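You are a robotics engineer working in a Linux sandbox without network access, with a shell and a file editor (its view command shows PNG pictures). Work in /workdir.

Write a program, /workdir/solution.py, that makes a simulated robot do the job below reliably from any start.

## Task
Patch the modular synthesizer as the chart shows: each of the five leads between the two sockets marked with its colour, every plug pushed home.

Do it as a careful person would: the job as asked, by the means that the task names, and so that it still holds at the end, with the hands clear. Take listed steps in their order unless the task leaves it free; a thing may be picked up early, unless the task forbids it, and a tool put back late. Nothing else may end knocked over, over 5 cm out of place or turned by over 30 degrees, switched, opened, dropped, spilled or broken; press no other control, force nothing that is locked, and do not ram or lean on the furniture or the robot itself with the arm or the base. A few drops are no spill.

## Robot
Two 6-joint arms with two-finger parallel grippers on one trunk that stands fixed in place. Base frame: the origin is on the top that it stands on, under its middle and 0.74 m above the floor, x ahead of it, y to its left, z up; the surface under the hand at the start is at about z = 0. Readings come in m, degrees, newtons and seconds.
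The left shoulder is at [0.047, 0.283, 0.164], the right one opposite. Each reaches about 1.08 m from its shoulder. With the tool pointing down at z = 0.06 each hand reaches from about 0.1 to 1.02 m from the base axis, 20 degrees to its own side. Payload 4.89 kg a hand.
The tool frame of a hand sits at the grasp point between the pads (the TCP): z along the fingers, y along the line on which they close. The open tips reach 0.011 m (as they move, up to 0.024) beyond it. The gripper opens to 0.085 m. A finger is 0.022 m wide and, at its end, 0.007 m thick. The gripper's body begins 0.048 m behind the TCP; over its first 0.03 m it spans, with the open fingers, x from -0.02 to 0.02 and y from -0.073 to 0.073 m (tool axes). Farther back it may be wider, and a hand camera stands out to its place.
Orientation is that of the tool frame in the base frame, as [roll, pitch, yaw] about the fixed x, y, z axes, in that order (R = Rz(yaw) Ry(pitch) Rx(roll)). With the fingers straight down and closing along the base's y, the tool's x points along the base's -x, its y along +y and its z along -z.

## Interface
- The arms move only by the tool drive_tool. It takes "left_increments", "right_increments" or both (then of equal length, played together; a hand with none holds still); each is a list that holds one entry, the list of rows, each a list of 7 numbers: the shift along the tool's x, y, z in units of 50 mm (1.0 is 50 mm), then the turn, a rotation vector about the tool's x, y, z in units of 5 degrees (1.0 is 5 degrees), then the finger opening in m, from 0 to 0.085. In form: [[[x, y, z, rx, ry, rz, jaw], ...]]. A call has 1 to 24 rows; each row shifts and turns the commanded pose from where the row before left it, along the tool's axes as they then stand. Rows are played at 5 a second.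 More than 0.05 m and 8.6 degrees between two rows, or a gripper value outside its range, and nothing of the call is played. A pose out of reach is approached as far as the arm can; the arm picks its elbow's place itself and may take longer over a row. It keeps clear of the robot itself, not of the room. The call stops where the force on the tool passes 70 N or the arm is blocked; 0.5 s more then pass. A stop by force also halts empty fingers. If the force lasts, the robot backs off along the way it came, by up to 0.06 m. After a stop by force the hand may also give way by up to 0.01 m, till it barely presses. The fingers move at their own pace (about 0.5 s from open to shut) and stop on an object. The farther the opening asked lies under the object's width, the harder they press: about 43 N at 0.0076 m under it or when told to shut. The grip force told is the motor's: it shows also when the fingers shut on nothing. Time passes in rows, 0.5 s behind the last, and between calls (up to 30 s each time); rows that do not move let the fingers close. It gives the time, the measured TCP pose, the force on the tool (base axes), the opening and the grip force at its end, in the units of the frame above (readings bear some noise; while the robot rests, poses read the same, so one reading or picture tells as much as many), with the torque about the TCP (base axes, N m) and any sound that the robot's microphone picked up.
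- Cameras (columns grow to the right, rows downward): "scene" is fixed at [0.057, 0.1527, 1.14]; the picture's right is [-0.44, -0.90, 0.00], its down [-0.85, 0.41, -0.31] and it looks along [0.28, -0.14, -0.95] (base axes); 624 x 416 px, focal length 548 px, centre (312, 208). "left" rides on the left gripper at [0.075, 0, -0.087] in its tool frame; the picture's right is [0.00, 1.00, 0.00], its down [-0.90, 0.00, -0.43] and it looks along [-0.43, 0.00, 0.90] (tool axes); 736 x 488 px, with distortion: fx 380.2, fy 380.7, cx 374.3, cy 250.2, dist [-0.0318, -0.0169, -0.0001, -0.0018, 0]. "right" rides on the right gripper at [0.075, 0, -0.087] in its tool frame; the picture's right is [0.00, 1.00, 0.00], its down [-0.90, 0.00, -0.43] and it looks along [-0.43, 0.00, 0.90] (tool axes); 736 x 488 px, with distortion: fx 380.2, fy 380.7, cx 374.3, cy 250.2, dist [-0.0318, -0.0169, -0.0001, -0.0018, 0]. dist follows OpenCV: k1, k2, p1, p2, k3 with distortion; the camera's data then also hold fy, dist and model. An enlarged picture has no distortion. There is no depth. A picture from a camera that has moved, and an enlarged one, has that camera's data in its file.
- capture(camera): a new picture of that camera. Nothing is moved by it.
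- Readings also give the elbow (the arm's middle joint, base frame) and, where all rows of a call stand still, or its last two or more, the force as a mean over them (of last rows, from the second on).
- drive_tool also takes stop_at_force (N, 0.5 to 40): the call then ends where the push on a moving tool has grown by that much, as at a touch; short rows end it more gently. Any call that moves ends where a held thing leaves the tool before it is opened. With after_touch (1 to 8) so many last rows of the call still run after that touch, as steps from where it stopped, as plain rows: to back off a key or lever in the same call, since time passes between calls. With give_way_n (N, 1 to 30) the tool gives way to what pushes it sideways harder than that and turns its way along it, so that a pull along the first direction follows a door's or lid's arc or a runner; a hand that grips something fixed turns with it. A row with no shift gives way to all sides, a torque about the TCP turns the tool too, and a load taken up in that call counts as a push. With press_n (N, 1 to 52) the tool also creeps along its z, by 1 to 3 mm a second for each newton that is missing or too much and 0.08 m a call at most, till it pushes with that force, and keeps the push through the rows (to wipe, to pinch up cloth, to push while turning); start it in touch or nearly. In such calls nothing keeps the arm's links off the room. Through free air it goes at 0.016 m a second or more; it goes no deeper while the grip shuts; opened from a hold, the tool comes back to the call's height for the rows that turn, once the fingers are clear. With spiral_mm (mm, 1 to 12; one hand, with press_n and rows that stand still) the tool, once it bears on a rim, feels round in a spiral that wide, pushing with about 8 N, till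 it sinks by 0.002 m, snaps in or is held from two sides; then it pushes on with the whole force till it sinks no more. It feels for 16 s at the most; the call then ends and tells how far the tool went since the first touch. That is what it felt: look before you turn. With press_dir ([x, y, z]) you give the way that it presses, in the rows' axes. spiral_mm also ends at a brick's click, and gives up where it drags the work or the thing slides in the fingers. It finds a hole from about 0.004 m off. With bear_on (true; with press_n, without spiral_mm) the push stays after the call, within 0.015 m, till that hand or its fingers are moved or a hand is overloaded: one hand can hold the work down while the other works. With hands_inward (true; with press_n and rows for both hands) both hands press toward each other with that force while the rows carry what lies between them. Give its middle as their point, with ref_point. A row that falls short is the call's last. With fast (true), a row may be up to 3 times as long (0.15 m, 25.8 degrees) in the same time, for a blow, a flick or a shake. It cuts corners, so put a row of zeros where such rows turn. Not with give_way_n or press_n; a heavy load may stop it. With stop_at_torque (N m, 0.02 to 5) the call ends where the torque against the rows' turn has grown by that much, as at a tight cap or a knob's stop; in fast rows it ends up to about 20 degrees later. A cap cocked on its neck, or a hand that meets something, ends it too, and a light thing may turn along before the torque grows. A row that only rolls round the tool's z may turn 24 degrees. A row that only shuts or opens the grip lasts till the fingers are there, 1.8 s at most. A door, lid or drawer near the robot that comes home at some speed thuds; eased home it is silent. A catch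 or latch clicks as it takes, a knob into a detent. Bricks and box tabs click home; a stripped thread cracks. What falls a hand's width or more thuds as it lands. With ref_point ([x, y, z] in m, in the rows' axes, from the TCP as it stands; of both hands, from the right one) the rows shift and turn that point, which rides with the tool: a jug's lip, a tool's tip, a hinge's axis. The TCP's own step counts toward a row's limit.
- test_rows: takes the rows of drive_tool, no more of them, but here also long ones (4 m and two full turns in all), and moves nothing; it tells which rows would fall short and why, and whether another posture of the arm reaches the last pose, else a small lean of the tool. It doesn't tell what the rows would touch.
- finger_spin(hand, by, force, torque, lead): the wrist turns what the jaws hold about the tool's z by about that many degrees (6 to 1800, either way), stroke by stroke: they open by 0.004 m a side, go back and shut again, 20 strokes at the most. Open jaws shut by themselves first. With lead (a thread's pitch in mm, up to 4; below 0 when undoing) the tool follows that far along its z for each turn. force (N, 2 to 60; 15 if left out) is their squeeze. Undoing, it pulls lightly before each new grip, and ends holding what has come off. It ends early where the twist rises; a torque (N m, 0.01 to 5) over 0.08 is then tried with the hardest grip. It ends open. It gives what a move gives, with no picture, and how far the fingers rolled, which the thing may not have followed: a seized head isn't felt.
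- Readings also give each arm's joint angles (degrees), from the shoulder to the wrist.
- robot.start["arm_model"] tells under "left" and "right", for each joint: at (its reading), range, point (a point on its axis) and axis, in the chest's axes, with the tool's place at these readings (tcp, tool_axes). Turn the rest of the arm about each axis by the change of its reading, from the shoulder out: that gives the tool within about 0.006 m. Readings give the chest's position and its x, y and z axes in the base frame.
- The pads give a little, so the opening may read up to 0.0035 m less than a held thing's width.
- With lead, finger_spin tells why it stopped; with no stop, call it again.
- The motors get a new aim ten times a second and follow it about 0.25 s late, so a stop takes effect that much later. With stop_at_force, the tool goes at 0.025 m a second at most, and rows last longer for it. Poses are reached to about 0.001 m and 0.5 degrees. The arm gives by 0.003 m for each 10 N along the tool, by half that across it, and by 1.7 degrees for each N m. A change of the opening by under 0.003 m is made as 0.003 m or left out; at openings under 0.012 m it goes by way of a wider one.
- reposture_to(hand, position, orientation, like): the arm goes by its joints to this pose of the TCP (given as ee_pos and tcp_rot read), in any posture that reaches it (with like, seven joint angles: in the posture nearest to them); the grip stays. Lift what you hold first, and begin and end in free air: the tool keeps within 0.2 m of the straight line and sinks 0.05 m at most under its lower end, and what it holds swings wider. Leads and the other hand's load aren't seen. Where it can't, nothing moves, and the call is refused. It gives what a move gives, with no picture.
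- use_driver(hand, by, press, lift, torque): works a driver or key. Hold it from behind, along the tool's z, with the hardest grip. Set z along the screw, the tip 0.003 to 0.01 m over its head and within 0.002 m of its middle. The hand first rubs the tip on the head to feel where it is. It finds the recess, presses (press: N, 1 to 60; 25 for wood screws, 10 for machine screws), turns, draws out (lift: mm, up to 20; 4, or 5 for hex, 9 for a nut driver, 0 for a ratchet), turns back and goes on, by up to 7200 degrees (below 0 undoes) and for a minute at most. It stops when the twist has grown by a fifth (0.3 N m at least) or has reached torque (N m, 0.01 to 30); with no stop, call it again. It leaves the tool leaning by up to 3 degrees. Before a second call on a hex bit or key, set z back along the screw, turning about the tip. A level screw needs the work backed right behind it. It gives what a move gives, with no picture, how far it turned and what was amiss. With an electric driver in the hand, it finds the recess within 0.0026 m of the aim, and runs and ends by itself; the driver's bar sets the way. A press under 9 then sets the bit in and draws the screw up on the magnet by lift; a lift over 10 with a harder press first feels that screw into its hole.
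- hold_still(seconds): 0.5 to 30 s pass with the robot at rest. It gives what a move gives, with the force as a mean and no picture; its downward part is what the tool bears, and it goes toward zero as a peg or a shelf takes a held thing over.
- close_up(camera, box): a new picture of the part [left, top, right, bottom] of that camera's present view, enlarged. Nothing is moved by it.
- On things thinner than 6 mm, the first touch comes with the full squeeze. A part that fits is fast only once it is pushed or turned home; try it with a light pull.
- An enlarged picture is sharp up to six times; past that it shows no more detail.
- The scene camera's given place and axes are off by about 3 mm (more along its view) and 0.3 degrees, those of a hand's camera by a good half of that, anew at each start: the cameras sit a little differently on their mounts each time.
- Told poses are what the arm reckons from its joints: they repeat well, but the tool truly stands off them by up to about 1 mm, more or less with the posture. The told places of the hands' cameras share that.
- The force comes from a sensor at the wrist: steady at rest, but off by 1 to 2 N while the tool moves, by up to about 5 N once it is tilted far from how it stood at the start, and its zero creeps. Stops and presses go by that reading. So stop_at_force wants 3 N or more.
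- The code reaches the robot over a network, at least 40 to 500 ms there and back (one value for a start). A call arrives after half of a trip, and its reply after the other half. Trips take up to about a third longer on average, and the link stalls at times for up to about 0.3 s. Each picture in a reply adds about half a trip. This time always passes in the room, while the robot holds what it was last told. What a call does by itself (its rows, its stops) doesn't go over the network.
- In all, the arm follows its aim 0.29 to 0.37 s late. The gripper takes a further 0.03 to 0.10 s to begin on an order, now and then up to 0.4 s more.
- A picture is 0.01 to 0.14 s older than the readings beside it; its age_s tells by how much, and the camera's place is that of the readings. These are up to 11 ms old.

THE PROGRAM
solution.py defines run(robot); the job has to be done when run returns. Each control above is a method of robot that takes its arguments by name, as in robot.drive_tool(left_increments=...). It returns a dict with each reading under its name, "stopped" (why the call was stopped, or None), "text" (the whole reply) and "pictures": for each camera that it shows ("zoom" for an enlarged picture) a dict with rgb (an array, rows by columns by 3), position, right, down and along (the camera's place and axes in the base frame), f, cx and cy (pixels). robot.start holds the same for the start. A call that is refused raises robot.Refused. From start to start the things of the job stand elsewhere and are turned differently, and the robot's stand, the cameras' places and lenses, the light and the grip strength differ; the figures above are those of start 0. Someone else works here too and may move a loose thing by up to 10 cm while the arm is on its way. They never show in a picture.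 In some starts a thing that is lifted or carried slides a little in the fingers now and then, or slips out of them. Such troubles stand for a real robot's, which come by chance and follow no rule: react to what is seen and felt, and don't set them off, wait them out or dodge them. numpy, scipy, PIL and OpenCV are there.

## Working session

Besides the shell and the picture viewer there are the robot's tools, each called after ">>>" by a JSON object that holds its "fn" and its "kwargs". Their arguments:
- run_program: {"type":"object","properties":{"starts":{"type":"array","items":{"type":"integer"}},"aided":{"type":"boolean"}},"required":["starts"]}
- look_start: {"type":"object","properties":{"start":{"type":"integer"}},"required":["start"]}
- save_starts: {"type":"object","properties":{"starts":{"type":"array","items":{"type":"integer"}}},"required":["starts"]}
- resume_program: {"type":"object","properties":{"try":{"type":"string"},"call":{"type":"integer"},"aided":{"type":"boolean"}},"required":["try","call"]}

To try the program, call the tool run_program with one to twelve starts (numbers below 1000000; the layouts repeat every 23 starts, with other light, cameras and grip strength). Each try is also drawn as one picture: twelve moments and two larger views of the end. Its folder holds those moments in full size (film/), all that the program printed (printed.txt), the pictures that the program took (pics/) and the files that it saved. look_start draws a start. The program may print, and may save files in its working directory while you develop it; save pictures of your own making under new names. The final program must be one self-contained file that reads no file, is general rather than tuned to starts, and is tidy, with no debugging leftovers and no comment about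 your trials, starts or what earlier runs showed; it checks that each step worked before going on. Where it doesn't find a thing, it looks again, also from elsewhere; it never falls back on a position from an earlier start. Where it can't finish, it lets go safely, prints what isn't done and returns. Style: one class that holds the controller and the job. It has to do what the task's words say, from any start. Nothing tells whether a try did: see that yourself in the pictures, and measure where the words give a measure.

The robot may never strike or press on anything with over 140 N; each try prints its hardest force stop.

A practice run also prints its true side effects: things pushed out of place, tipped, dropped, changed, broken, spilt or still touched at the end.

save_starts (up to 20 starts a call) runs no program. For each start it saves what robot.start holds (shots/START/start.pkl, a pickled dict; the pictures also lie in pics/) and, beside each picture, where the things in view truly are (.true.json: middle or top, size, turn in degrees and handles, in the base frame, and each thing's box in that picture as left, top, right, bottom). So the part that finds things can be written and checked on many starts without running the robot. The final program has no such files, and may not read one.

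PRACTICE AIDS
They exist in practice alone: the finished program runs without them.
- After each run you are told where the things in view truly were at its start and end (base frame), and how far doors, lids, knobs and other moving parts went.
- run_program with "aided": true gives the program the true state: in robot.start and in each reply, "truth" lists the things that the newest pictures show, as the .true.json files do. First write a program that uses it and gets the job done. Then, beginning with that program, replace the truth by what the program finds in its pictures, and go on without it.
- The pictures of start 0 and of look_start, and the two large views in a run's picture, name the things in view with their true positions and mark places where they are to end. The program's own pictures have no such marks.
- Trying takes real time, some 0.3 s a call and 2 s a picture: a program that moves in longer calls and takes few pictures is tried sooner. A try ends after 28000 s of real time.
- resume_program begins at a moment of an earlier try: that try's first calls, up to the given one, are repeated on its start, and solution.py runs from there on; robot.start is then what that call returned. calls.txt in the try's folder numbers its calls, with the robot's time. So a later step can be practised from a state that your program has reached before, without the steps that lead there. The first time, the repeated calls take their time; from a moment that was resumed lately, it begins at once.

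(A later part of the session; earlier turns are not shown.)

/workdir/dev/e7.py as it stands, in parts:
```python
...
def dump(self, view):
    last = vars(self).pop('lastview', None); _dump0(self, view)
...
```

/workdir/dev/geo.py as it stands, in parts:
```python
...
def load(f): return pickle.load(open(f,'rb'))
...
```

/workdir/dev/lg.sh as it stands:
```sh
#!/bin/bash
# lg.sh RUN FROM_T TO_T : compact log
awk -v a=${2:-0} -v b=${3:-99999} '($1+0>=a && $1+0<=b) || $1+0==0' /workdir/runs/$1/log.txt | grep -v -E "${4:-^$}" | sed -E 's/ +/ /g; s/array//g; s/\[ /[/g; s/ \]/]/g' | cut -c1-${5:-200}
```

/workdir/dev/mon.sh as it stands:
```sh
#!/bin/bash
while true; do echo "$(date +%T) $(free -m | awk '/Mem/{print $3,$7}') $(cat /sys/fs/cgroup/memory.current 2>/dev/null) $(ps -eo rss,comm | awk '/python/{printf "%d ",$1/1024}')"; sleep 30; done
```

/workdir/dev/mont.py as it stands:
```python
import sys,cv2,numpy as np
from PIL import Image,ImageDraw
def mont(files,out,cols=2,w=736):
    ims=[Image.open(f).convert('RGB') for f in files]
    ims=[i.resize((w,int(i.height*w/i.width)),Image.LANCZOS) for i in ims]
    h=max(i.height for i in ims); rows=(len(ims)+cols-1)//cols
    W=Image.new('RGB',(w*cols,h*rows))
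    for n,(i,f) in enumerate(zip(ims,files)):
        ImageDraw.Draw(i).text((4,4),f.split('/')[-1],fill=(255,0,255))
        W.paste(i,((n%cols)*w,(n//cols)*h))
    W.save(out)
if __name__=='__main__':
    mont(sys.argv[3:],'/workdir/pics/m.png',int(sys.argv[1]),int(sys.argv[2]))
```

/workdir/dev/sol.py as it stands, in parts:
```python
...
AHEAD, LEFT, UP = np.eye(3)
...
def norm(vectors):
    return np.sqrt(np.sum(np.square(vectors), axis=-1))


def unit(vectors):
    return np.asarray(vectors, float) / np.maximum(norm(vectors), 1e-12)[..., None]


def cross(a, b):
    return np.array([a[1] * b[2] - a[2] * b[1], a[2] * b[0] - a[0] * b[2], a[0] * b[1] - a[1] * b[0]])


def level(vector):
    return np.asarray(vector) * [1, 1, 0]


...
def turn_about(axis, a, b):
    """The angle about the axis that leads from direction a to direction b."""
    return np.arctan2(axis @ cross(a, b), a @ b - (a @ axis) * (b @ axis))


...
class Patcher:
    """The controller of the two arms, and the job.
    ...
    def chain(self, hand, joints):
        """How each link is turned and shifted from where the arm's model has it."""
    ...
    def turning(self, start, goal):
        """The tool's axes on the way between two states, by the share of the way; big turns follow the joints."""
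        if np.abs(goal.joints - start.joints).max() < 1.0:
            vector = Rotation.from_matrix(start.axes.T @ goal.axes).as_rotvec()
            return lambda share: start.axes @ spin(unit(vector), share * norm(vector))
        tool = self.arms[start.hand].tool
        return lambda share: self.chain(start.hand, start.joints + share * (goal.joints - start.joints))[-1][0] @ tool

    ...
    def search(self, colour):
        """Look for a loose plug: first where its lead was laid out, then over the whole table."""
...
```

View /workdir/pics/m.png

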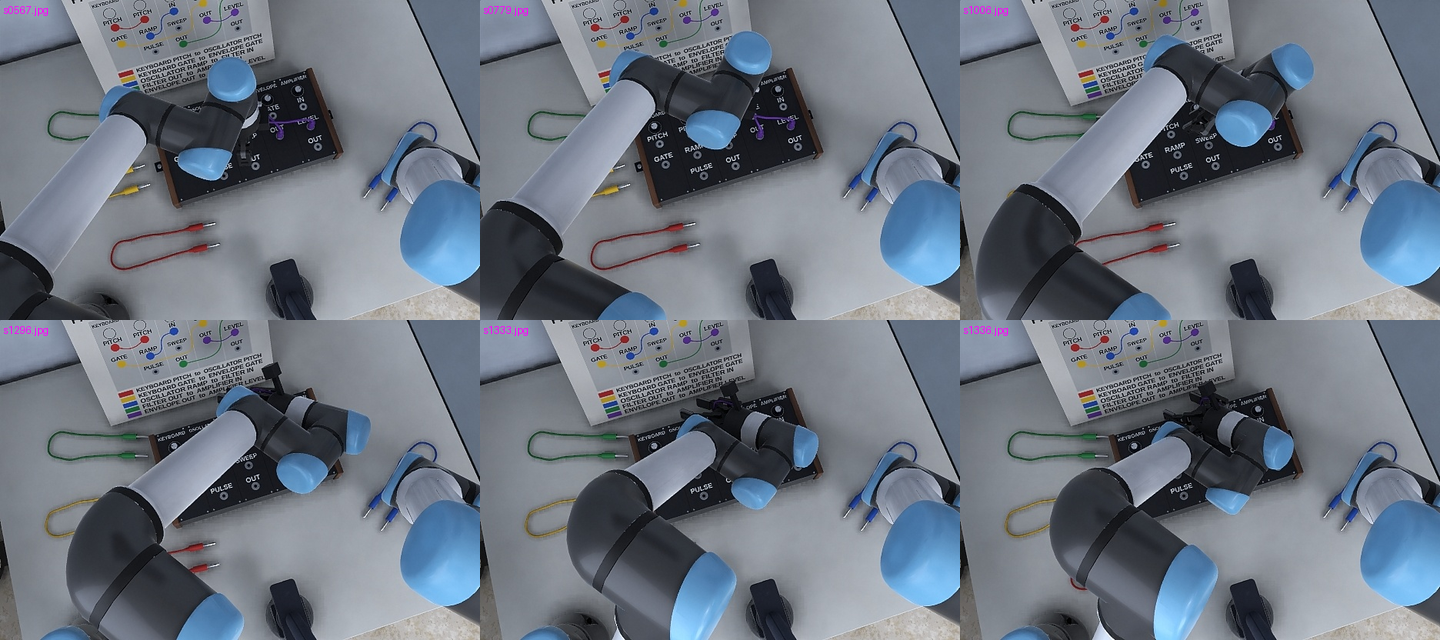

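```bash
cd /workdir; pkill -f mon.sh; cat dev/off.py | head -40; cat > dev/wind.py <<'EOF'
from off import *
import re,glob,sys,pickle
def nums(s): return np.array([float(x) for x in re.findall(r'-?\d+\.?\d*',s)])
out=[]
for R in sorted(glob.glob('/workdir/runs/038_*')+glob.glob('/workdir/runs/044_*')+glob.glob('/workdir/runs/030_*')):
    if not glob.glob(R+'/log.txt'): continue
    L=open(R+'/log.txt').read().splitlines()
    for i,l in enumerate(L):
        m=re.search(r'INSERT (\w+) (\w+) (\d+)',l)
        if not m: continue
        hand,colour,index=m.group(1),m.group(2),int(m.group(3))
        j=max([k for k in range(i) if 'HANDOVER' in L[k]],default=None)
        if j is None or any(' LAY ' in x or 'INSERT' in x or 'SETBACK' in x for x in L[j:i]): continue
        vs=[x for x in L[i:i+6] if 'snap v' in x]
        if not vs: continue
        name=vs[0].split()[-1]
        v,keep=pickle.load(open(f'{R}/{name}.pkl','rb'))
        if 'start' not in keep: continue
        p=Patcher(Record(start=keep['start'])); vars(p).update(keep)
        anchor=p.anchor(colour)
        if anchor is None: continue
        ats=[x for x in L[j:i] if f'  at {hand}' in x]
        k=max(k for k in range(j,i) if f'jaw {hand} 0.000' in L[k])
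        ats=[[x for x in L[j:k] if f'  at {hand}' in x][-1]]+[x for x in L[k:i] if f'  at {hand}' in x]
        S=[]
        for a in ats:
            jt=np.radians(nums(re.search(r' j \[(.*?)\]',a).group(1))); pl=nums(re.search(r'\[(.*?)\]',a).group(1))/1000
            S.append(Record(hand=hand,place=pl,joints=jt,axes=p.chain(hand,jt)[-1][0]@p.arms[hand].tool))
        th=[];near=9;pts=[]
        for a,b in zip(S,S[1:]):
            t=p.turning(a,b)
            for s in np.linspace(0,1,30):
                ax=t(s); pl=a.place+s*(b.place-a.place)
                back=cross(ax[:,1],UP); back=-back if False else back
                ex=level(-ax[:,0]-ax[:,2]*0.3) if abs(ax[2,2])>0.9 else level(-ax[:,2]-ax[:,0])
                d=level(anchor-pl); near=min(near,norm(d))
                th.append(turn_about(UP,unit(ex),unit(d)))
        th=np.degrees(np.unwrap(th))
        out.append((R.split('/')[-1],name,hand,colour,index,round(th[0]),round(th[-1]),round(near*1000),round(np.degrees(S[-1].joints[5]-S[0].joints[5])),len(S)))
pickle.dump(out,open('/tmp/wind.pkl','wb'))
print(len(out))
h=np.histogram([abs(o[6]) for o in out],bins=[0,45,90,135,180,225,270,315,400,720]); print(h)
for o in out:
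    if abs(o[6])>200: print(o)
EOF
dev/py dev/wind.py
```

```text
import pickle,json,numpy as np,cv2,time
from types import SimpleNamespace as R
import sol
from sol import *
sol.Patcher.log=lambda self,*a: print(' '.join('%.3f' % v if isinstance(v, (float, np.floating)) else str(v) for v in a))
def mk(s): return Patcher(R(start=pickle.load(open(f'/workdir/shots/{s}/start.pkl','rb'))))
def vw(P,hand,f):
    p=pickle.load(open(f,'rb')); P.reply=p['state']; return P.develop(hand,p)
def truth(s): return json.load(open(f'/workdir/shots/{s}/pics/000_scene.true.json'))['things']
import glob,re
def ld(run,n,P=None):
    f=glob.glob(f'/workdir/runs/{run}/v{n:03d}_*.pkl')[0]
    v,keep=pickle.load(open(f,'rb')); v.rgb=cv2.imread(f[:-4]+'.jpg')[...,::-1].astype(np.float32); v.tints={}
    if P is None:
        s=int(re.search(r'start(\d+)',run).group(1)); P=mk(s%23 if s%23<12 else 0); P.offline=True
    vars(P).update(keep)
    caps=sorted(glob.glob(f'/workdir/runs/{run}/pics/*_left.png')+glob.glob(f'/workdir/runs/{run}/pics/*_right.png'),key=lambda f:int(f.split('/')[-1].split('_')[0]))
    caps=[c for c in caps if not c.split('/')[-1].startswith('000')]
    first=int(re.search(r'v(\d+)_',sorted(glob.glob(f'/workdir/runs/{run}/v*.pkl'))[0]).group(1))
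    last=int(re.search(r"v(\d+)_",sorted(glob.glob(f"/workdir/runs/{run}/v*.pkl"))[-1]).group(1)); c=caps[n-last-1]; pic=json.load(open(c[:-4]+'.json')); pic['rgb']=cv2.imread(c)[...,::-1]
    assert v.hand in c
    v=P.develop(v.hand,pic)
    return P,v
def draw(P,v,colour,plug,search=.002,z=4,half=70):
    c=P.project(v,point_on(plug,.04)); o=np.round(c-half)
    M=np.array([[z,0,-o[0]*z+(z-1)/2],[0,z,-o[1]*z+(z-1)/2]],float)
    im=cv2.warpAffine(np.clip(v.rgb[...,::-1],0,255).astype(np.uint8),M,(2*half*z,2*half*z),flags=cv2.INTER_CUBIC)
    T=lambda p:tuple(int(round(x)) for x in M@[*p,1])
    pts,out=P.outline(v,plug); seen=P.visible(v,pts)&P.visible(v,pts+.001*out)
    for p,s in zip(P.project(v,pts),seen): cv2.circle(im,T(p),2,(255,255,255) if s else (255,0,0),-1)
    for p in P.edges(v,colour,plug,search).pixels: cv2.circle(im,T(p),4,(0,255,0),1)
    cv2.drawMarker(im,T(P.project(v,plug.tip)),(255,255,0),cv2.MARKER_CROSS,10)
    return im
def show(ims,cols=4):
    ims=list(ims)+[np.zeros_like(ims[0])]*(-len(ims)%cols)
    cv2.imwrite('/workdir/pics/a.png',np.vstack([np.hstack(ims[i:i+cols]) for i in range(0,len(ims),cols)]))
def put(P,s,width=None):
    h=s.hand; P.reply[h+'_ee_pos']=s.place-P.mount[h][6:]; P.reply[h+'_tcp_rot']=Rotation.from_matrix(s.axes).as_euler('xyz',degrees=True)
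    P.reply[h+'_joint angles']=np.insert(np.degrees(s.joints),2,0)
    if width is not None: P.reply[h+'_width']=width
168
(array([57,  9,  0,  0,  0,  0, 11, 91,  0]), array([  0,  45,  90, 135, 180, 225, 270, 315, 400, 720]))
('030_start69', 'v036_l', 'left', 'purple', 3, 5, 360, 6, -197, 3)
('030_start69', 'v091_r', 'right', 'blue', 7, -2, -328, 41, -209, 4)
('030_start70', 'v045_l', 'left', 'purple', 3, 3, 360, 4, -199, 2)
('030_start70', 'v104_r', 'right', 'red', 9, -3, -360, 5, -199, 2)
('030_start70', 'v136_r', 'right', 'blue', 7, -4, -342, 41, -223, 4)
('030_start71', 'v070_r', 'right', 'red', 10, -3, -345, 5, -183, 2)
('030_start71', 'v091_r', 'right', 'blue', 7, -2, -328, 41, -210, 4)
('030_start71', 'v120_r', 'right', 'yellow', 3, -3, -362, 31, -236, 4)
('030_start72', 'v029_l', 'left', 'purple', 3, 3, 360, 3, -199, 2)
('030_start72', 'v112_r', 'right', 'blue', 7, -3, -342, 42, -224, 4)
('030_start73', 'v029_l', 'left', 'purple', 3, 3, 360, 4, -199, 2)
('030_start73', 'v061_r', 'right', 'red', 10, -3, -346, 4, -184, 2)
('030_start73', 'v077_r', 'right', 'yellow', 4, -3, -302, 29, -168, 4)
('030_start73', 'v169_r', 'right', 'blue', 7, -3, -327, 41, -207, 4)
('030_start74', 'v031_l', 'left', 'purple', 3, 15, 361, 15, -194, 2)
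('030_start74', 'v114_r', 'right', 'blue', 7, -4, -371, 40, -251, 3)
('030_start74', 'v159_r', 'right', 'red', 10, -3, -375, 6, -213, 3)
('030_start75', 'v029_l', 'left', 'purple', 3, 2, 360, 3, -198, 2)
('030_start75', 'v068_r', 'right', 'red', 10, -4, -345, 5, -183, 2)
('030_start75', 'v107_r', 'right', 'blue', 7, -3, -342, 41, -224, 4)
('030_start76', 'v029_l', 'left', 'purple', 3, 3, 360, 3, -199, 2)
('030_start76', 'v079_r', 'right', 'red', 10, -3, -345, 4, -183, 2)
('030_start76', 'v098_r', 'right', 'blue', 7, -2, -342, 41, -224, 4)
('030_start77', 'v029_l', 'left', 'purple', 3, 3, 360, 3, -199, 2)
('030_start77', 'v123_r', 'right', 'blue', 7, -4, -328, 41, -208, 4)
('030_start78', 'v029_l', 'left', 'purple', 3, 3, 359, 4, -199, 2)
('030_start78', 'v094_r', 'right', 'red', 10, -4, -346, 6, -182, 2)
('030_start78', 'v110_r', 'right', 'yellow', 4, -3, -304, 31, -170, 4)
('030_start78', 'v126_r', 'right', 'blue', 7, -3, -342, 42, -225, 4)
('030_start79', 'v029_l', 'left', 'purple', 3, 15, 360, 15, -193, 2)
('030_start79', 'v085_r', 'right', 'blue', 7, -4, -327, 39, -205, 4)
('030_start79', 'v115_r', 'right', 'yellow', 4, -16, -361, 57, -233, 4)
('030_start80', 'v034_l', 'left', 'purple', 3, 4, 360, 4, -201, 3)
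('030_start80', 'v073_r', 'right', 'red', 10, -3, -345, 5, -183, 2)
('030_start80', 'v112_r', 'right', 'blue', 7, -3, -342, 41, -223, 4)
('038_start100', 'v029_l', 'left', 'purple', 3, 3, 360, 4, -200, 2)
('038_start100', 'v078_r', 'right', 'blue', 7, -3, -327, 41, -207, 4)
('038_start101', 'v029_l', 'left', 'purple', 3, 3, 360, 3, -199, 2)
('038_start101', 'v080_r', 'right', 'yellow', 4, -3, -303, 30, -170, 4)
('038_start101', 'v096_r', 'right', 'blue', 7, -3, -342, 42, -223, 4)
('038_start102', 'v029_l', 'left', 'purple', 3, 16, 361, 16, -195, 2)
('038_start102', 'v079_r', 'right', 'blue', 7, -5, -327, 36, -201, 4)
('038_start102', 'v096_r', 'right', 'yellow', 4, -15, -363, 57, -234, 4)
('038_start103', 'v029_l', 'left', 'purple', 3, 5, 360, 4, -201, 2)
('038_start103', 'v061_r', 'right', 'red', 9, -4, -346, 5, -182, 2)
('038_start103', 'v093_r', 'right', 'blue', 7, -3, -340, 42, -220, 4)
('038_start74', 'v031_l', 'left', 'purple', 3, 14, 362, 15, -194, 2)
('038_start92', 'v029_l', 'left', 'purple', 3, 3, 359, 4, -199, 2)
('038_start92', 'v065_r', 'right', 'red', 9, -4, -346, 4, -184, 2)
('038_start92', 'v081_r', 'right', 'blue', 7, -3, -327, 40, -209, 4)
('038_start93', 'v029_l', 'left', 'purple', 3, 3, 360, 4, -199, 2)
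('038_start93', 'v061_r', 'right', 'red', 9, -4, -359, 5, -199, 2)
('038_start93', 'v077_r', 'right', 'yellow', 4, -4, -302, 29, -169, 4)
('038_start93', 'v094_r', 'right', 'blue', 7, -2, -342, 42, -224, 4)
('038_start94', 'v029_l', 'left', 'purple', 3, 1, 359, 4, -201, 2)
('038_start94', 'v054_l', 'left', 'green', 1, 4, 334, 176, -309, 4)
('038_start94', 'v105_r', 'right', 'yellow', 4, -3, -302, 30, -169, 4)
('038_start94', 'v116_r', 'right', 'yellow', 4, -4, -303, 30, -169, 4)
('038_start94', 'v138_r', 'right', 'blue', 7, -4, -341, 42, -223, 4)
('038_start95', 'v029_l', 'left', 'purple', 3, 2, 360, 3, -200, 2)
('038_start95', 'v068_r', 'right', 'red', 9, -3, -360, 6, -199, 2)
('038_start95', 'v102_r', 'right', 'blue', 7, -3, -342, 42, -224, 4)
('038_start96', 'v029_l', 'left', 'purple', 4, 4, 360, 4, -198, 2)
('038_start96', 'v061_r', 'right', 'red', 10, -3, -346, 5, -184, 2)
('038_start96', 'v077_r', 'right', 'blue', 6, -3, -327, 41, -208, 4)
('038_start98', 'v029_l', 'left', 'purple', 4, 4, 360, 4, -199, 2)
('038_start98', 'v061_r', 'right', 'red', 10, -4, -346, 5, -184, 2)
('038_start98', 'v093_r', 'right', 'blue', 6, -3, -342, 42, -223, 4)
('038_start99', 'v029_l', 'left', 'purple', 3, 3, 360, 4, -199, 2)
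('038_start99', 'v061_r', 'right', 'red', 10, -3, -345, 4, -184, 2)
('038_start99', 'v093_r', 'right', 'blue', 7, -3, -342, 42, -223, 4)
('044_start115', 'v029_l', 'left', 'purple', 4, 3, 360, 3, -199, 2)
('044_start115', 'v077_r', 'right', 'blue', 5, -3, -327, 40, -207, 4)
('044_start116', 'v029_l', 'left', 'purple', 3, 4, 360, 3, -199, 2)
('044_start116', 'v061_r', 'right', 'red', 10, -3, -360, 5, -199, 2)
('044_start116', 'v093_r', 'right', 'blue', 7, -4, -341, 42, -224, 4)
('044_start117', 'v029_l', 'left', 'purple', 4, 4, 360, 4, -199, 2)
('044_start117', 'v077_r', 'right', 'yellow', 3, -3, -303, 30, -170, 4)
('044_start117', 'v093_r', 'right', 'blue', 6, -3, -341, 41, -224, 4)
('044_start118', 'v032_l', 'left', 'purple', 4, 3, 359, 6, -197, 3)
('044_start118', 'v083_r', 'right', 'red', 8, -2, -361, 5, -200, 2)
('044_start118', 'v104_r', 'right', 'blue', 6, -3, -329, 41, -207, 4)
('044_start118', 'v153_r', 'right', 'yellow', 3, -4, -363, 31, -236, 4)
('044_start119', 'v029_l', 'left', 'purple', 3, 3, 360, 3, -200, 2)
('044_start119', 'v062_r', 'right', 'red', 10, -3, -345, 5, -184, 2)
('044_start119', 'v078_r', 'right', 'yellow', 4, -4, -302, 30, -169, 4)
('044_start119', 'v094_r', 'right', 'blue', 7, -3, -343, 42, -223, 4)
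('044_start120', 'v029_l', 'left', 'purple', 3, 15, 361, 15, -195, 2)
('044_start120', 'v077_r', 'right', 'yellow', 4, -16, -303, 55, -166, 4)
('044_start120', 'v093_r', 'right', 'blue', 7, -6, -342, 37, -217, 4)
('044_start121', 'v029_l', 'left', 'purple', 4, 5, 360, 3, -197, 2)
('044_start121', 'v061_r', 'right', 'red', 10, -3, -346, 5, -184, 2)
('044_start121', 'v093_r', 'right', 'blue', 7, -3, -342, 41, -223, 4)
('044_start122', 'v029_l', 'left', 'purple', 3, 2, 360, 4, -199, 2)
('044_start123', 'v029_l', 'left', 'purple', 3, 2, 359, 4, -199, 2)
('044_start123', 'v077_r', 'right', 'blue', 5, -3, -327, 41, -207, 4)
('044_start74', 'v031_l', 'left', 'purple', 3, 16, 359, 15, -192, 2)
('044_start74', 'v079_r', 'right', 'yellow', 4, -16, -288, 54, -149, 4)
('044_start74', 'v095_r', 'right', 'blue', 6, -5, -341, 37, -217, 4)
('044_start97', 'v029_l', 'left', 'purple', 3, 15, 360, 15, -194, 2)
('044_start97', 'v077_r', 'right', 'yellow', 4, -17, -288, 56, -149, 4)
('044_start97', 'v093_r', 'right', 'blue', 7, -5, -342, 37, -218, 4)
```

```bash
cd /workdir; python3 dev/mont.py 5 300 runs/044_start1{15,16,17,19,20,21,22,23}/v029_l.jpg runs/038_start{92,93}/v029_l.jpg runs/044_start1{16,21}/v061_r.jpg runs/044_start119/v062_r.jpg runs/044_start11{6,7}/v093_r.jpg runs/044_start1{17,20}/v077_r.jpg runs/044_start12{0,1}/v093_r.jpg runs/044_start115/v077_r.jpg
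```

```text
(no output)
```

View /workdir/pics/m.png

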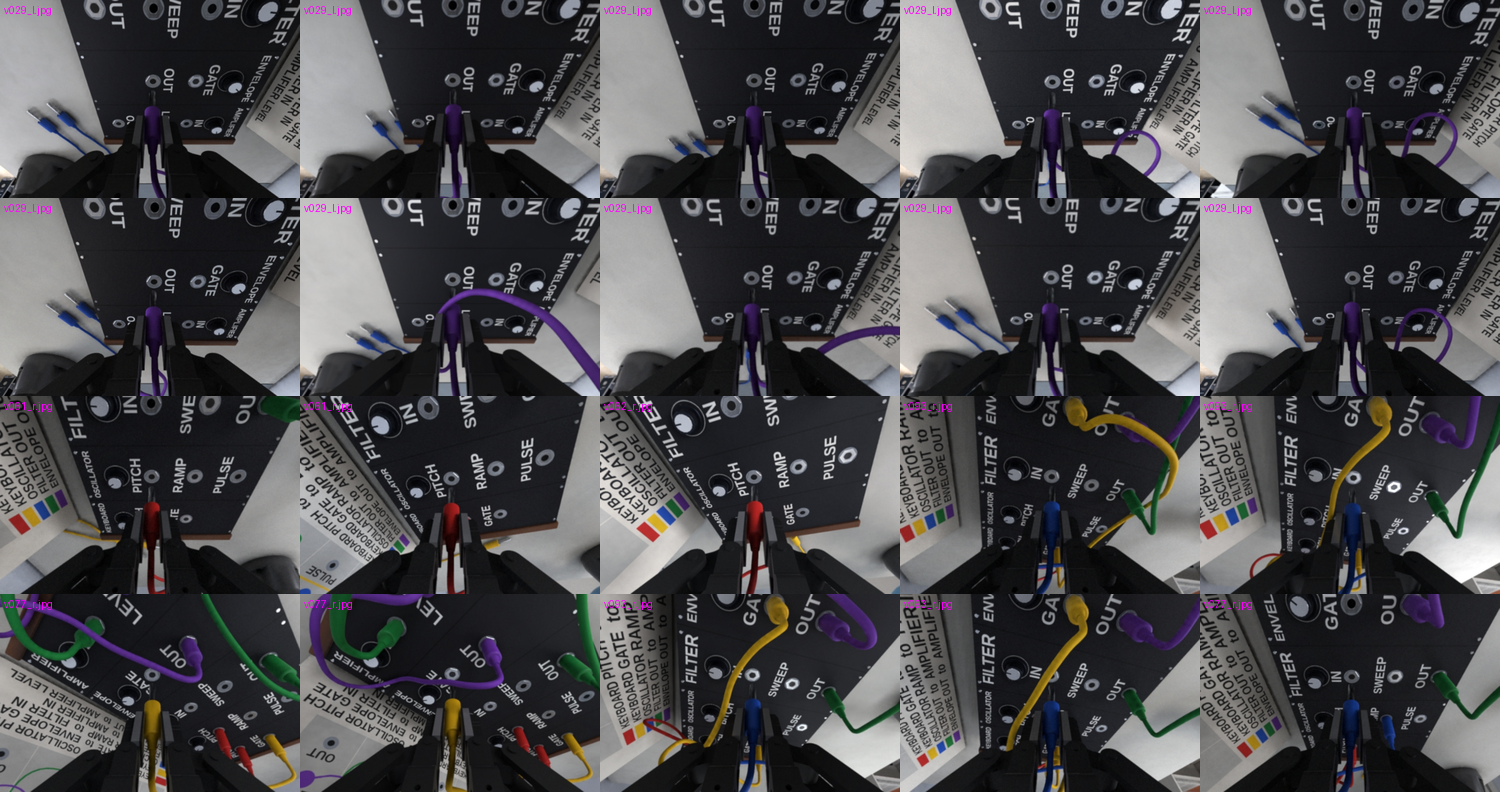

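```bash
cd /workdir; for s in 74 97 115 116 117 118 119 120 121 123; do echo "== $s: $(grep -c SETBACK runs/044_start$s/log.txt) setbacks, $(grep -c SNAG runs/044_start$s/log.txt) snags, $(grep -c SWEEP runs/044_start$s/log.txt) sweeps"; done; grep "SETBACK\|SNAG\|UNPLUG\|INSERT\|TUG\|PUT DOWN\|SEIZE\|INSPECT\|SWEEP" runs/044_start118/log.txt | cut -c1-150
```

```text
== 74: 0 setbacks, 0 snags, 0 sweeps
== 97: 0 setbacks, 0 snags, 0 sweeps
== 115: 0 setbacks, 0 snags, 0 sweeps
== 116: 0 setbacks, 0 snags, 0 sweeps
== 117: 0 setbacks, 0 snags, 0 sweeps
== 118: 12 setbacks, 5 snags, 0 sweeps
== 119: 0 setbacks, 0 snags, 0 sweeps
== 120: 0 setbacks, 0 snags, 0 sweeps
== 121: 0 setbacks, 0 snags, 0 sweeps
== 123: 0 setbacks, 0 snags, 0 sweeps
 144.8 INSERT right purple 0 [ 335.93 -161.85   60.86] [-0. -1.  0.]
 213.5 SETBACK the fingers did not close on the purple pin
 301.6 INSERT left purple 4 [336.48 -88.21  60.86] [-0. -1.  0.]
 424.9 SNAG [('right', array([-0.5,  0. ,  0. ]), array([ 388.95, -232.42,  537.28]))]
 429.3 SETBACK a move met with resistance
 429.3 PUT DOWN right
 445.3 SNAG [('right', array([-1.6,  4.8, -2.2]), array([ 438.85, -255.72,  305.08]))]
 447.5 SETBACK a move met with resistance
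 447.5 PUT DOWN right
 582.8 INSERT left green 7 [287.07 -13.87  60.86] [-0. -1.  0.]
 642.3 SEIZE green 7
 665.3 UNPLUG 7
 724.7 INSERT right green 1 [ 385.8  -162.31   60.86] [ 0.64 -0.77  0.  ]
 851.8 INSERT left green 7 [287.07 -13.87  60.86] [ 0.26 -0.97  0.  ]
 994.5 INSERT right red 8 [387.59  59.44  60.86] [0.17 0.98 0.  ]
1058.8 SEIZE red 8
1073.5 UNPLUG 8
1128.8 INSERT left red 11 [388.22 133.71  60.86] [-0.17  0.98  0.  ]
1243.9 INSERT right red 8 [387.59  59.44  60.86] [0. 1. 0.]
1383.6 SNAG [('right', array([-0.4, -0.6, -0.6]), array([ 480.15, -138.52,  538.98]))]
1388.1 SETBACK a move met with resistance
1388.1 PUT DOWN right
1404.5 SNAG [('right', array([-1.7,  4.4, -2.3]), array([ 450.15, -251.72,  327.18]))]
1407.0 SETBACK a move met with resistance
1407.0 PUT DOWN right
1558.3 INSERT left blue 10 [337.55  59.77  60.86] [0.5  0.87 0.  ]
1681.9 INSERT right blue 6 [387.03 -14.59  60.86] [0. 1. 0.]
1760.0 SETBACK the yellow plug lies awkwardly in the right hand
1766.6 PUT DOWN right
1921.2 INSERT left yellow 12 [338.12 134.04  60.86] [0.5  0.87 0.  ]
2000.9 SETBACK the yellow plug is no longer where it was seen
2035.0 SETBACK the yellow plug is no longer where it was seen
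2074.6 SETBACK the fingers did not close on the yellow pin
2086.4 SEIZE yellow 12
2104.6 UNPLUG 12
2159.4 INSERT left yellow 12 [338.12 134.04  60.86] [0.34 0.94 0.  ]
2233.8 SETBACK the yellow plug is no longer where it was seen
2262.0 SETBACK the yellow plug is no longer where it was seen
2304.7 SNAG [('left', array([ 0.2, -2.5, -1.5]), array([363.85, 365.72, 179.92]))]
2306.3 SETBACK a move met with resistance
2306.3 PUT DOWN left
2329.9 SEIZE yellow 12
2347.4 UNPLUG 12
2401.1 INSERT left yellow 12 [338.12 134.04  60.86] [0.17 0.98 0.  ]
2537.9 INSERT right yellow 3 [386.47 -88.59  60.86] [-0.26  0.97  0.  ]
2633.1 INSPECT [] {} 10
```

```bash
cd /workdir; R=runs/044_start118; dev/lg.sh 044_start118 195 215 'cand' 170; echo; dev/lg.sh 044_start118 400 470 'cand' 170;  python3 dev/mont.py 3 480 $R/s0424.jpg $R/s0445.jpg $R/s1383.jpg $R/s1404.jpg $(ls $R/s2000.jpg $R/s2074.jpg)
```

```text
 203.5 at right [312.65 -421.12 137.58] err [0.97 -0.57 -0.21] 0.398 F [-1.5 3.2 -0.9] w 0.085 j [-9. -24. 142. 111. 113. -101.] D 0
 203.5 grip 0.440 0.030 [0. 0. 1.] [-0.17 -0.37 -0.91]
 205.2 at right [311.55 -419.82 88.08] err [-0.13 0.73 0.29] 0.189 F [-1. 3.2 -1.] w 0.030 j [-9. -18. 147. 123. 113. -102.] D 0
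 205.2 snap v026_r
 205.2 still (0.88, 23, ([-1.83, -1.23, 0.17]))
 207.0 at right [311.65 -420.62 46.08] err [-0.03 -0.07 0.29] 0.321 F [-1.2 3.2 -1.1] w 0.030 j [-9. -10. 150. 134. 113. -102.] D 0
 208.8 down [0.27 -0.17 -0.01]
 210.1 jaw right 0.000 0.000 24.500 [-0.7 3.4 -0.7]
 211.2 jaw right 0.030 0.030 0.100 [-0.9 3. -1.]
 213.5 at right [310.85 -421.02 138.08] err [-0.83 -0.47 0.29] 0.247 F [-0.7 3.5 -1.2] w 0.030 j [-9. -24. 142. 111. 113. -102.] D 0
 213.5 SETBACK the fingers did not close on the purple pin

 407.6 at right [502.25 149.18 518.28] err [0.3 -0.6 0.5] 0.000 F [0.8 -6.1 2.7] w 0.014 j [29. 15. 63. 102. 53. 127.] D 0
 424.9 STOP stopped in row 12 (right hand): the force on the tool changed by as much as was asked; the commanded pose now lies on the row's line, as far along as the tool
 424.9 SNAG [('right', ([-0.5, 0. , 0.]), ([388.95, -232.42, 537.28]))]
 429.3 SETBACK a move met with resistance
 429.3 PUT DOWN right
 432.5 at right [414.85 -150.72 574.68] err [0.8 -0.6 0.1] 0.000 F [0. -1.9 -0.4] w 0.014 j [14. -3. 59. 58. 80. 110.] D 0
 445.3 STOP stopped in row 24 (right hand): the force on the tool changed by as much as was asked; the commanded pose now lies on the row's line, as far along as the tool
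 445.3 SNAG [('right', ([-1.6, 4.8, -2.2]), ([438.85, -255.72, 305.08]))]
 447.5 SETBACK a move met with resistance
 447.5 PUT DOWN right
 454.9 at right [447.15 -308.62 194.88] err [0.72 1.12 -0.3] 0.361 F [-2.3 6.5 -2.8] w 0.014 j [19. -3. 124. 118. 131. -85.] D 7
 457.3 at right [446.75 -310.52 155.38] err [0.32 -0.78 0.2] 0.316 F [-2.6 6. -2.7] w 0.014 j [19. 1. 128. 125. 131. -84.] D 33
 462.1 at right [445.05 -309.52 54.98] err [-1.38 0.22 -0.2] 0.259 F [-2. 6. -2.7] w 0.014 j [19. 14. 134. 144. 130. -85.] D 76
 463.3 jaw right 0.030 0.030 0.100 [-1.9 5.6 -2.3]
 468.1 at right [447.35 -309.52 154.78] err [0.92 0.22 -0.4] 0.259 F [-2.3 5.8 -3.2] w 0.030 j [19. 1. 128. 125. 130. -85.] D 33
```

View /workdir/pics/m.png

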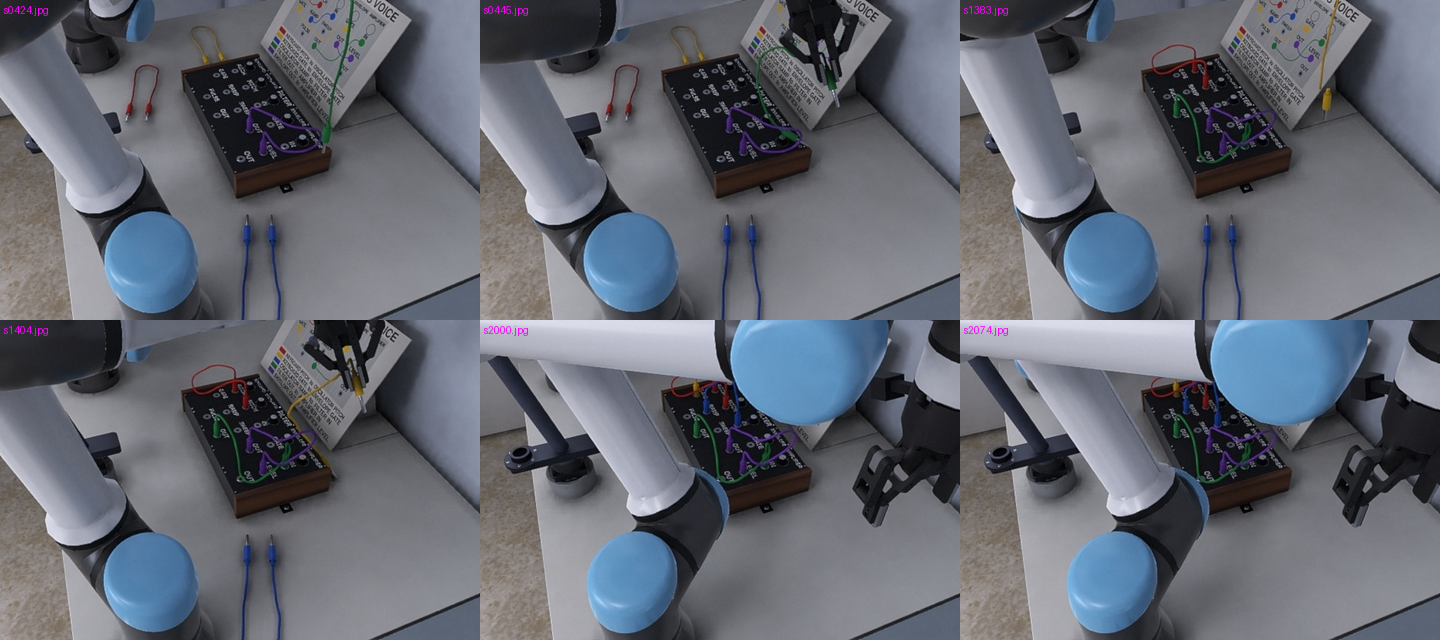

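```bash
cd /workdir; R=runs/044_start118; dev/lg.sh 044_start118 1975 2076 'cand\|  at ' 170; dev/lg.sh 044_start118 213 250 'cand\|  at ' 170; dev/lg.sh 044_start118 1745 1761 'cand\|  at ' 170
```

```text
1975.5 at left [402.45 356.02 197.62] err [-0.31 -0.6 0.62] 0.283 F [0.1 0.5 -0.3] w 0.085 j [-12. -21. 129. 108. 90. -172.] D 0
1975.5 snap v120_l
1978.3 at left [428.15 285.22 197.22] err [-0.6 0.01 0.22] 0.300 F [-0.2 0.5 -0.6] w 0.085 j [0. -13. 124. 111. 90. -160.] D 2
1978.3 snap v121_l
1978.3 cand yellow [415.1 320.18 8.66] [0.95 -0.28 0.12] 1.400 0.600 1.000 26 [0.27 0.78]
1978.3 choices [(-0.92, 'left', ([457., 307., 7.]))]
1978.3 PICK left yellow [456.87 306.83 7.] [0.95 -0.3 0.]
1991.8 at left [445.25 310.32 166.12] err [0.32 -0.23 0.62] 0.101 F [0.4 0.7 -0.4] w 0.085 j [-4. -10. 126. 116. 90. 159.] D 0
1994.2 at left [444.35 310.72 125.52] err [-0.58 0.17 0.02] 0.130 F [0.1 0.7 -0.3] w 0.085 j [-4. -7. 130. 124. 90. 159.] D 16
1994.2 grip 0.000 0.030 [0. 0. 1.] [0. -0. -1.]
1997.1 at left [444.85 309.92 75.52] err [-0.08 -0.63 0.02] 0.083 F [-0.2 0.4 -0.1] w 0.031 j [-4. -1. 134. 134. 90. 159.] D 19
1997.1 snap v122_l
1997.1 still None
2000.9 at left [444.95 310.72 125.42] err [0.02 0.17 -0.08] 0.130 F [0.2 1. -0.7] w 0.030 j [-4. -6. 130. 124. 90. 159.] D 0
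2000.9 SETBACK the yellow plug is no longer where it was seen
2012.2 at left [359.85 540.22 358.82] err [-0.15 0.22 -1.18] 0.574 F [0. 0.6 -0.4] w 0.085 j [-46. -27. 108. 81. 90. 44.] D 0
2012.2 order [(-2, 'yellow')]
2012.2 choices [(-0.92, 'left', ([457., 307., 7.])), (0.92, 'right', ([457., 307., 7.]))]
2015.6 at left [427.75 356.32 195.92] err [-0.11 0.69 -1.08] 0.361 F [-0.4 1.3 -0.1] w 0.085 j [-11. -16. 126. 110. 90. 149.] D 0
2015.6 snap v123_l
2019.4 at left [401.65 284.52 197.72] err [-0.22 0.31 0.72] 0.374 F [0. 1. -0.4] w 0.085 j [0. -18. 127. 109. 90. 160.] D 10
2019.4 snap v124_l
2019.4 cand yellow [452.02 299.31 6.99] [0.86 -0.51 0.02] 1.308 0.558 0.926 24 [0.34 0.3]
2019.4 cand yellow [449.7 300.63 6.31] [0.86 -0.49 0.16] 1.308 0.558 0.556 14 [0.24 0.08]
2019.4 cand yellow [438.35 196.01 4.22] [0.18 -0.34 0.92] 0.473 0.541 0.190 3 [0.32 0.]
2019.4 choices [(-0.83, 'left', ([490., 277., 7.]))]
2019.4 PICK left yellow [489.75 276.6 7.] [0.86 -0.52 0.]
2022.7 at left [401.45 284.72 238.02] err [-0.2 0.2 0.3] 0.000 F [-0.1 0.5 -0.2] w 0.085 j [0. -19. 122. 102. 90. 160.] D 0
2024.5 at left [479.35 282.72 215.42] err [0.31 -0.33 -0.08] 0.067 F [-0.1 0.6 -0.8] w 0.085 j [0. -7. 116. 109. 90. 149.] D 0
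2029.0 at left [478.85 282.92 125.62] err [-0.19 -0.13 0.12] 0.121 F [0.7 0.7 -0.1] w 0.085 j [0. -0. 125. 124. 90. 149.] D 28
2029.0 grip 0.000 0.030 [0. 0. 1.] [0. -0. -1.]
2031.8 at left [479.15 283.22 75.32] err [0.11 0.17 -0.18] 0.121 F [0.1 1.3 -0.2] w 0.030 j [0. 5. 129. 134. 90. 149.] D 31
2031.8 snap v125_l
2031.8 still (0.29, 7, ([4.69, -2.74, 0.]))
2035.0 at left [478.95 283.12 125.32] err [-0.09 0.07 -0.18] 0.121 F [0.4 0.6 -0.7] w 0.030 j [0. -0. 125. 124. 90. 149.] D 11
2035.0 SETBACK the yellow plug is no longer where it was seen
2045.8 at left [359.15 538.92 360.32] err [-0.85 -1.08 0.32] 0.245 F [-0.4 0.3 -0.1] w 0.085 j [-46. -27. 108. 81. 90. 89.] D 0
2045.8 order [(1, 'yellow')]
2045.8 choices [(-0.83, 'left', ([490., 277., 7.])), (0.83, 'right', ([490., 277., 7.]))]
2048.9 at left [484.55 318.72 196.22] err [-0.42 0.41 -0.78] 0.361 F [-0.3 0.7 -0.3] w 0.085 j [-4. -6. 119. 112. 90. 116.] D 0
2048.9 snap v126_l
2050.7 at left [419.65 280.62 197.12] err [0.5 0.31 0.12] 0.245 F [0.5 0.9 -0.3] w 0.085 j [1. -14. 125. 110. 90. 121.] D 0
2050.7 snap v127_l
2050.7 cand yellow [439.51 306.49 13.37] [0.71 -0.44 0.55] 1.036 0.541 0.296 7 [0.5 -0.58]
2050.7 cand yellow [438.25 307.42 13.9] [0.76 -0.47 0.44] 1.145 0.523 0.333 8 [0.54 -0.9]
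2050.7 cand yellow [443.42 304.21 31.68] [0.79 -0.51 -0.35] 1.222 0.509 0.519 13 [-0.69 0.74]
2050.7 cand yellow [425.36 317.81 8.9] [-0.71 0.69 0.12] 0.999 0.480 0.444 11 [0.61 -0.43]
2050.7 choices [(-0.74, 'left', ([478., 282., 16.]))]
2050.7 PICK left yellow [477.97 281.74 16.27] [0.79 -0.51 -0.35]
2053.0 at left [419.65 280.62 237.72] err [0. 0. 0.6] 0.000 F [-0.1 1. -0.3] w 0.085 j [1. -16. 120. 104. 90. 121.] D 0
2055.2 at left [473.05 284.72 227.62] err [-0.53 0.13 -0.36] 0.104 F [0.6 0.6 0.] w 0.085 j [6. 3. 102. 87. 99. 154.] D 0
2059.6 at left [473.85 284.52 138.12] err [0.27 -0.07 0.14] 0.098 F [0.9 1. 0.3] w 0.085 j [6. 8. 110. 100. 99. 154.] D 26
2059.6 grip 0.107 0.030 [0. 0. 1.] [-0.29 0.19 -0.94]
2062.7 at left [473.15 284.52 87.62] err [-0.43 -0.07 -0.36] 0.098 F [1.4 0.7 0.] w 0.030 j [6. 12. 114. 108. 99. 154.] D 32
2062.7 snap v128_l
2062.7 still (0.51, 13, ([-1.06, -7.06, -1.11]))
2065.5 at left [474.55 283.12 45.62] err [-0.16 0.58 0.46] 0.098 F [1.3 0.3 0.1] w 0.030 j [6. 16. 117. 115. 99. 154.] D 41
2067.3 down [1.37 -2.97 -1.26]
2068.5 jaw left 0.000 0.000 24.400 [0.9 0.9 0.1]
2069.7 jaw left 0.030 0.030 0.100 [1. 0.8 0.3]
2074.6 at left [474.15 284.02 138.32] err [0.57 -0.57 0.34] 0.137 F [1.2 0.8 -0.4] w 0.030 j [6. 8. 110. 100. 99. 154.] D 9
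2074.6 SETBACK the fingers did not close on the yellow pin
 213.5 at right [310.85 -421.02 138.08] err [-0.83 -0.47 0.29] 0.247 F [-0.7 3.5 -1.2] w 0.030 j [-9. -24. 142. 111. 113. -102.] D 0
 213.5 SETBACK the fingers did not close on the purple pin
 228.2 at right [360.45 -539.32 360.58] err [0.45 0.68 0.58] 0.374 F [-0.2 0.4 -0.1] w 0.085 j [-46. -27. 108. 81. 90. 44.] D 0
 228.2 order [(0.26, 'red'), (0.67, 'yellow'), (0.08, 'green'), (0.54, 'blue'), (-2, 'purple')]
 228.2 choices [(1.98, 'left', ([310., -439., 25.])), (-0.75, 'right', ([310., -439., 25.]))]
 236.3 at right [342.65 -391.32 199.88] err [-0.21 0.2 0.23] 0.300 F [-0.7 -0.7 0.4] w 0.085 j [-23. -34. 135. 101. 90. -123.] D 0
 236.3 snap v027_r
 238.1 at right [267.85 -404.42 199.38] err [-0.16 0.3 -0.27] 0.332 F [0.4 0.1 0.2] w 0.085 j [-36. -52. 140. 88. 90. -136.] D 0
 238.1 snap v028_r
 238.1 cand blue [288.52 -321.15 6.14] [0.37 0.93 -0.04] 1.400 0.667 1.000 23 [0.35 0.32]
 238.1 cand blue [244.07 -302.53 6.05] [0.36 0.93 -0.04] 1.400 0.600 1.000 26 [0.36 0.38]
 238.1 cand purple [304.24 -397.25 4.97] [0. -1. -0.01] 1.400 0.600 0.963 25 [0.28 0.75]
 238.1 cand purple [337.86 -160.45 77.17] [-0.03 -0.68 -0.73] 0.863 0.763 0.889 15 [0.57 -0.04]
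 238.1 cand purple [337.86 -154.91 86.45] [0.05 0.99 0.12] 0.704 0.304 0.625 9 [0.73 0.02]
 238.1 cand purple [337.83 -160.62 77.33] [-0.01 -0.32 -0.95] 0.838 0.838 1.000 17 [0.6 -0.13]
 238.1 cand purple [337.78 -156.71 84.] [0.03 0.88 0.47] 0.660 0.633 0.706 11 [0.79 0.08]
 238.1 cand purple [337.94 -153.66 86.9] [0.04 1. -0.06] 0.704 0.304 0.692 8 [0.54 -0.15]
 238.1 choices [(-0.87, 'right', ([305., -442., 7.]))]
 238.1 PICK right purple [304.52 -441.86 7.] [0. -1. 0.]
 241.3 at right [345.25 -407.52 195.28] err [0.3 -0.37 0.11] 0.182 F [-0.5 -1.5 0.4] w 0.085 j [-33. -33. 134. 96. 82. -129.] D 0
 243.1 at right [304.35 -436.02 128.18] err [-0.15 0.82 0.36] 0.465 F [0.7 -2.8 1.9] w 0.085 j [-53. -34. 144. 94. 78. -144.] D 0
 243.1 grip 0.454 0.030 [0. 0. 1.] [-0. 0.34 -0.94]
 244.9 at right [304.35 -437.42 77.38] err [-0.15 -0.58 -0.44] 0.429 F [0.5 -2.6 2.] w 0.030 j [-52. -28. 150. 106. 78. -144.] D 0
 244.9 snap v029_r
 244.9 still (0.85, 22, ([0.6 , -1.36, 0.12]))
 246.7 at right [304.75 -436.52 35.98] err [0.25 0.32 0.16] 0.333 F [0.3 -2.8 1.8] w 0.030 j [-53. -21. 155. 118. 78. -144.] D 0
 248.9 STOP stopped in row 7 (right hand): the force on the tool changed by as much as was asked; the commanded pose now lies on the row's line, as far along as the tool 
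 249.9 down [0.15 0.42 -0.44]
1752.9 at right [500.35 -248.32 254.58] err [0.35 -0.65 -0.28] 0.419 F [0.1 -2.7 1.1] w 0.006 j [-7. -7. 112. 102. 69. -98.] D 0
1752.9 meeting 0.173
1752.9 HANDOVER right [500.36 -250.7 229.72] [0.01 -0.85 -0.52]
1758.0 at left [463.95 -137.88 334.92] err [-0.62 0.14 -0.04] 0.236 F [-0.7 0.1 -0.1] w 0.040 j [30. 11. 96. 133. 54. 129.] D 0
1758.0 snap v109_l
1760.0 at left [534.95 -137.08 335.22] err [0.38 0.46 0.26] 0.080 F [-0.3 -0.4 0.] w 0.040 j [27. 18. 87. 128. 52. 125.] D 0
1760.0 snap v110_l
1760.0 seen (1.0, 22, ([0.34, 1.31, 6.52]), ([-0.03, -0. , 0.11]))
1760.0 SETBACK the yellow plug lies awkwardly in the right hand
```

```bash
cd /workdir; R=runs/044_start118; python3 dev/mont.py 3 480 $R/v120_l.jpg $R/v121_l.jpg $R/v122_l.jpg $R/v124_l.jpg $R/v125_l.jpg $R/v127_l.jpg $R/v024_r.jpg $R/v025_r.jpg $R/v026_r.jpg; dev/lg.sh 044_start118 185 204 '  at ' 170
```

```text
 186.6 snap v023_r
 186.6 cand blue [288.43 -321.91 7.47] [0.39 0.92 -0.] 1.372 0.639 1.000 20 [0.34 0.35]
 186.6 cand blue [243.51 -302.48 5.19] [0.44 0.89 0.12] 1.400 0.600 1.000 26 [0.33 -0.38]
 186.6 cand purple [304.64 -397.91 8.86] [-0.05 -0.97 -0.22] 1.400 0.600 1.000 26 [0.24 0.46]
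 186.6 cand purple [338.09 -163.73 77.5] [-0.02 0.06 -1.] 1.200 0.733 1.000 22 [0.55 0.37]
 186.6 SEARCH [335.93 -381.85 0.] [(([304.4 , -442.26, 7.]), ([0.01, -1. , -0.]))]
 186.6 choices [(4.8, 'left', ([304., -442., 7.])), (-0.87, 'right', ([304., -442., 7.]))]
 190.4 snap v024_r
 192.2 snap v025_r
 192.2 cand blue [288.75 -321.55 6.3] [0.41 0.91 0.07] 1.399 0.665 1.000 21 [0.3 0.09]
 192.2 cand blue [244.62 -303.12 6.75] [0.42 0.9 0.07] 1.400 0.600 1.000 26 [0.3 0.19]
 192.2 cand purple [305.43 -398.12 9.65] [0.1 -0.93 0.36] 1.400 0.600 1.000 26 [0.34 0.42]
 192.2 choices [(-0.88, 'right', ([310., -439., 25.]))]
 192.2 PICK right purple [309.76 -439. 25.35] [0.1 -0.93 0.36]
 203.5 grip 0.440 0.030 [0. 0. 1.] [-0.17 -0.37 -0.91]
```

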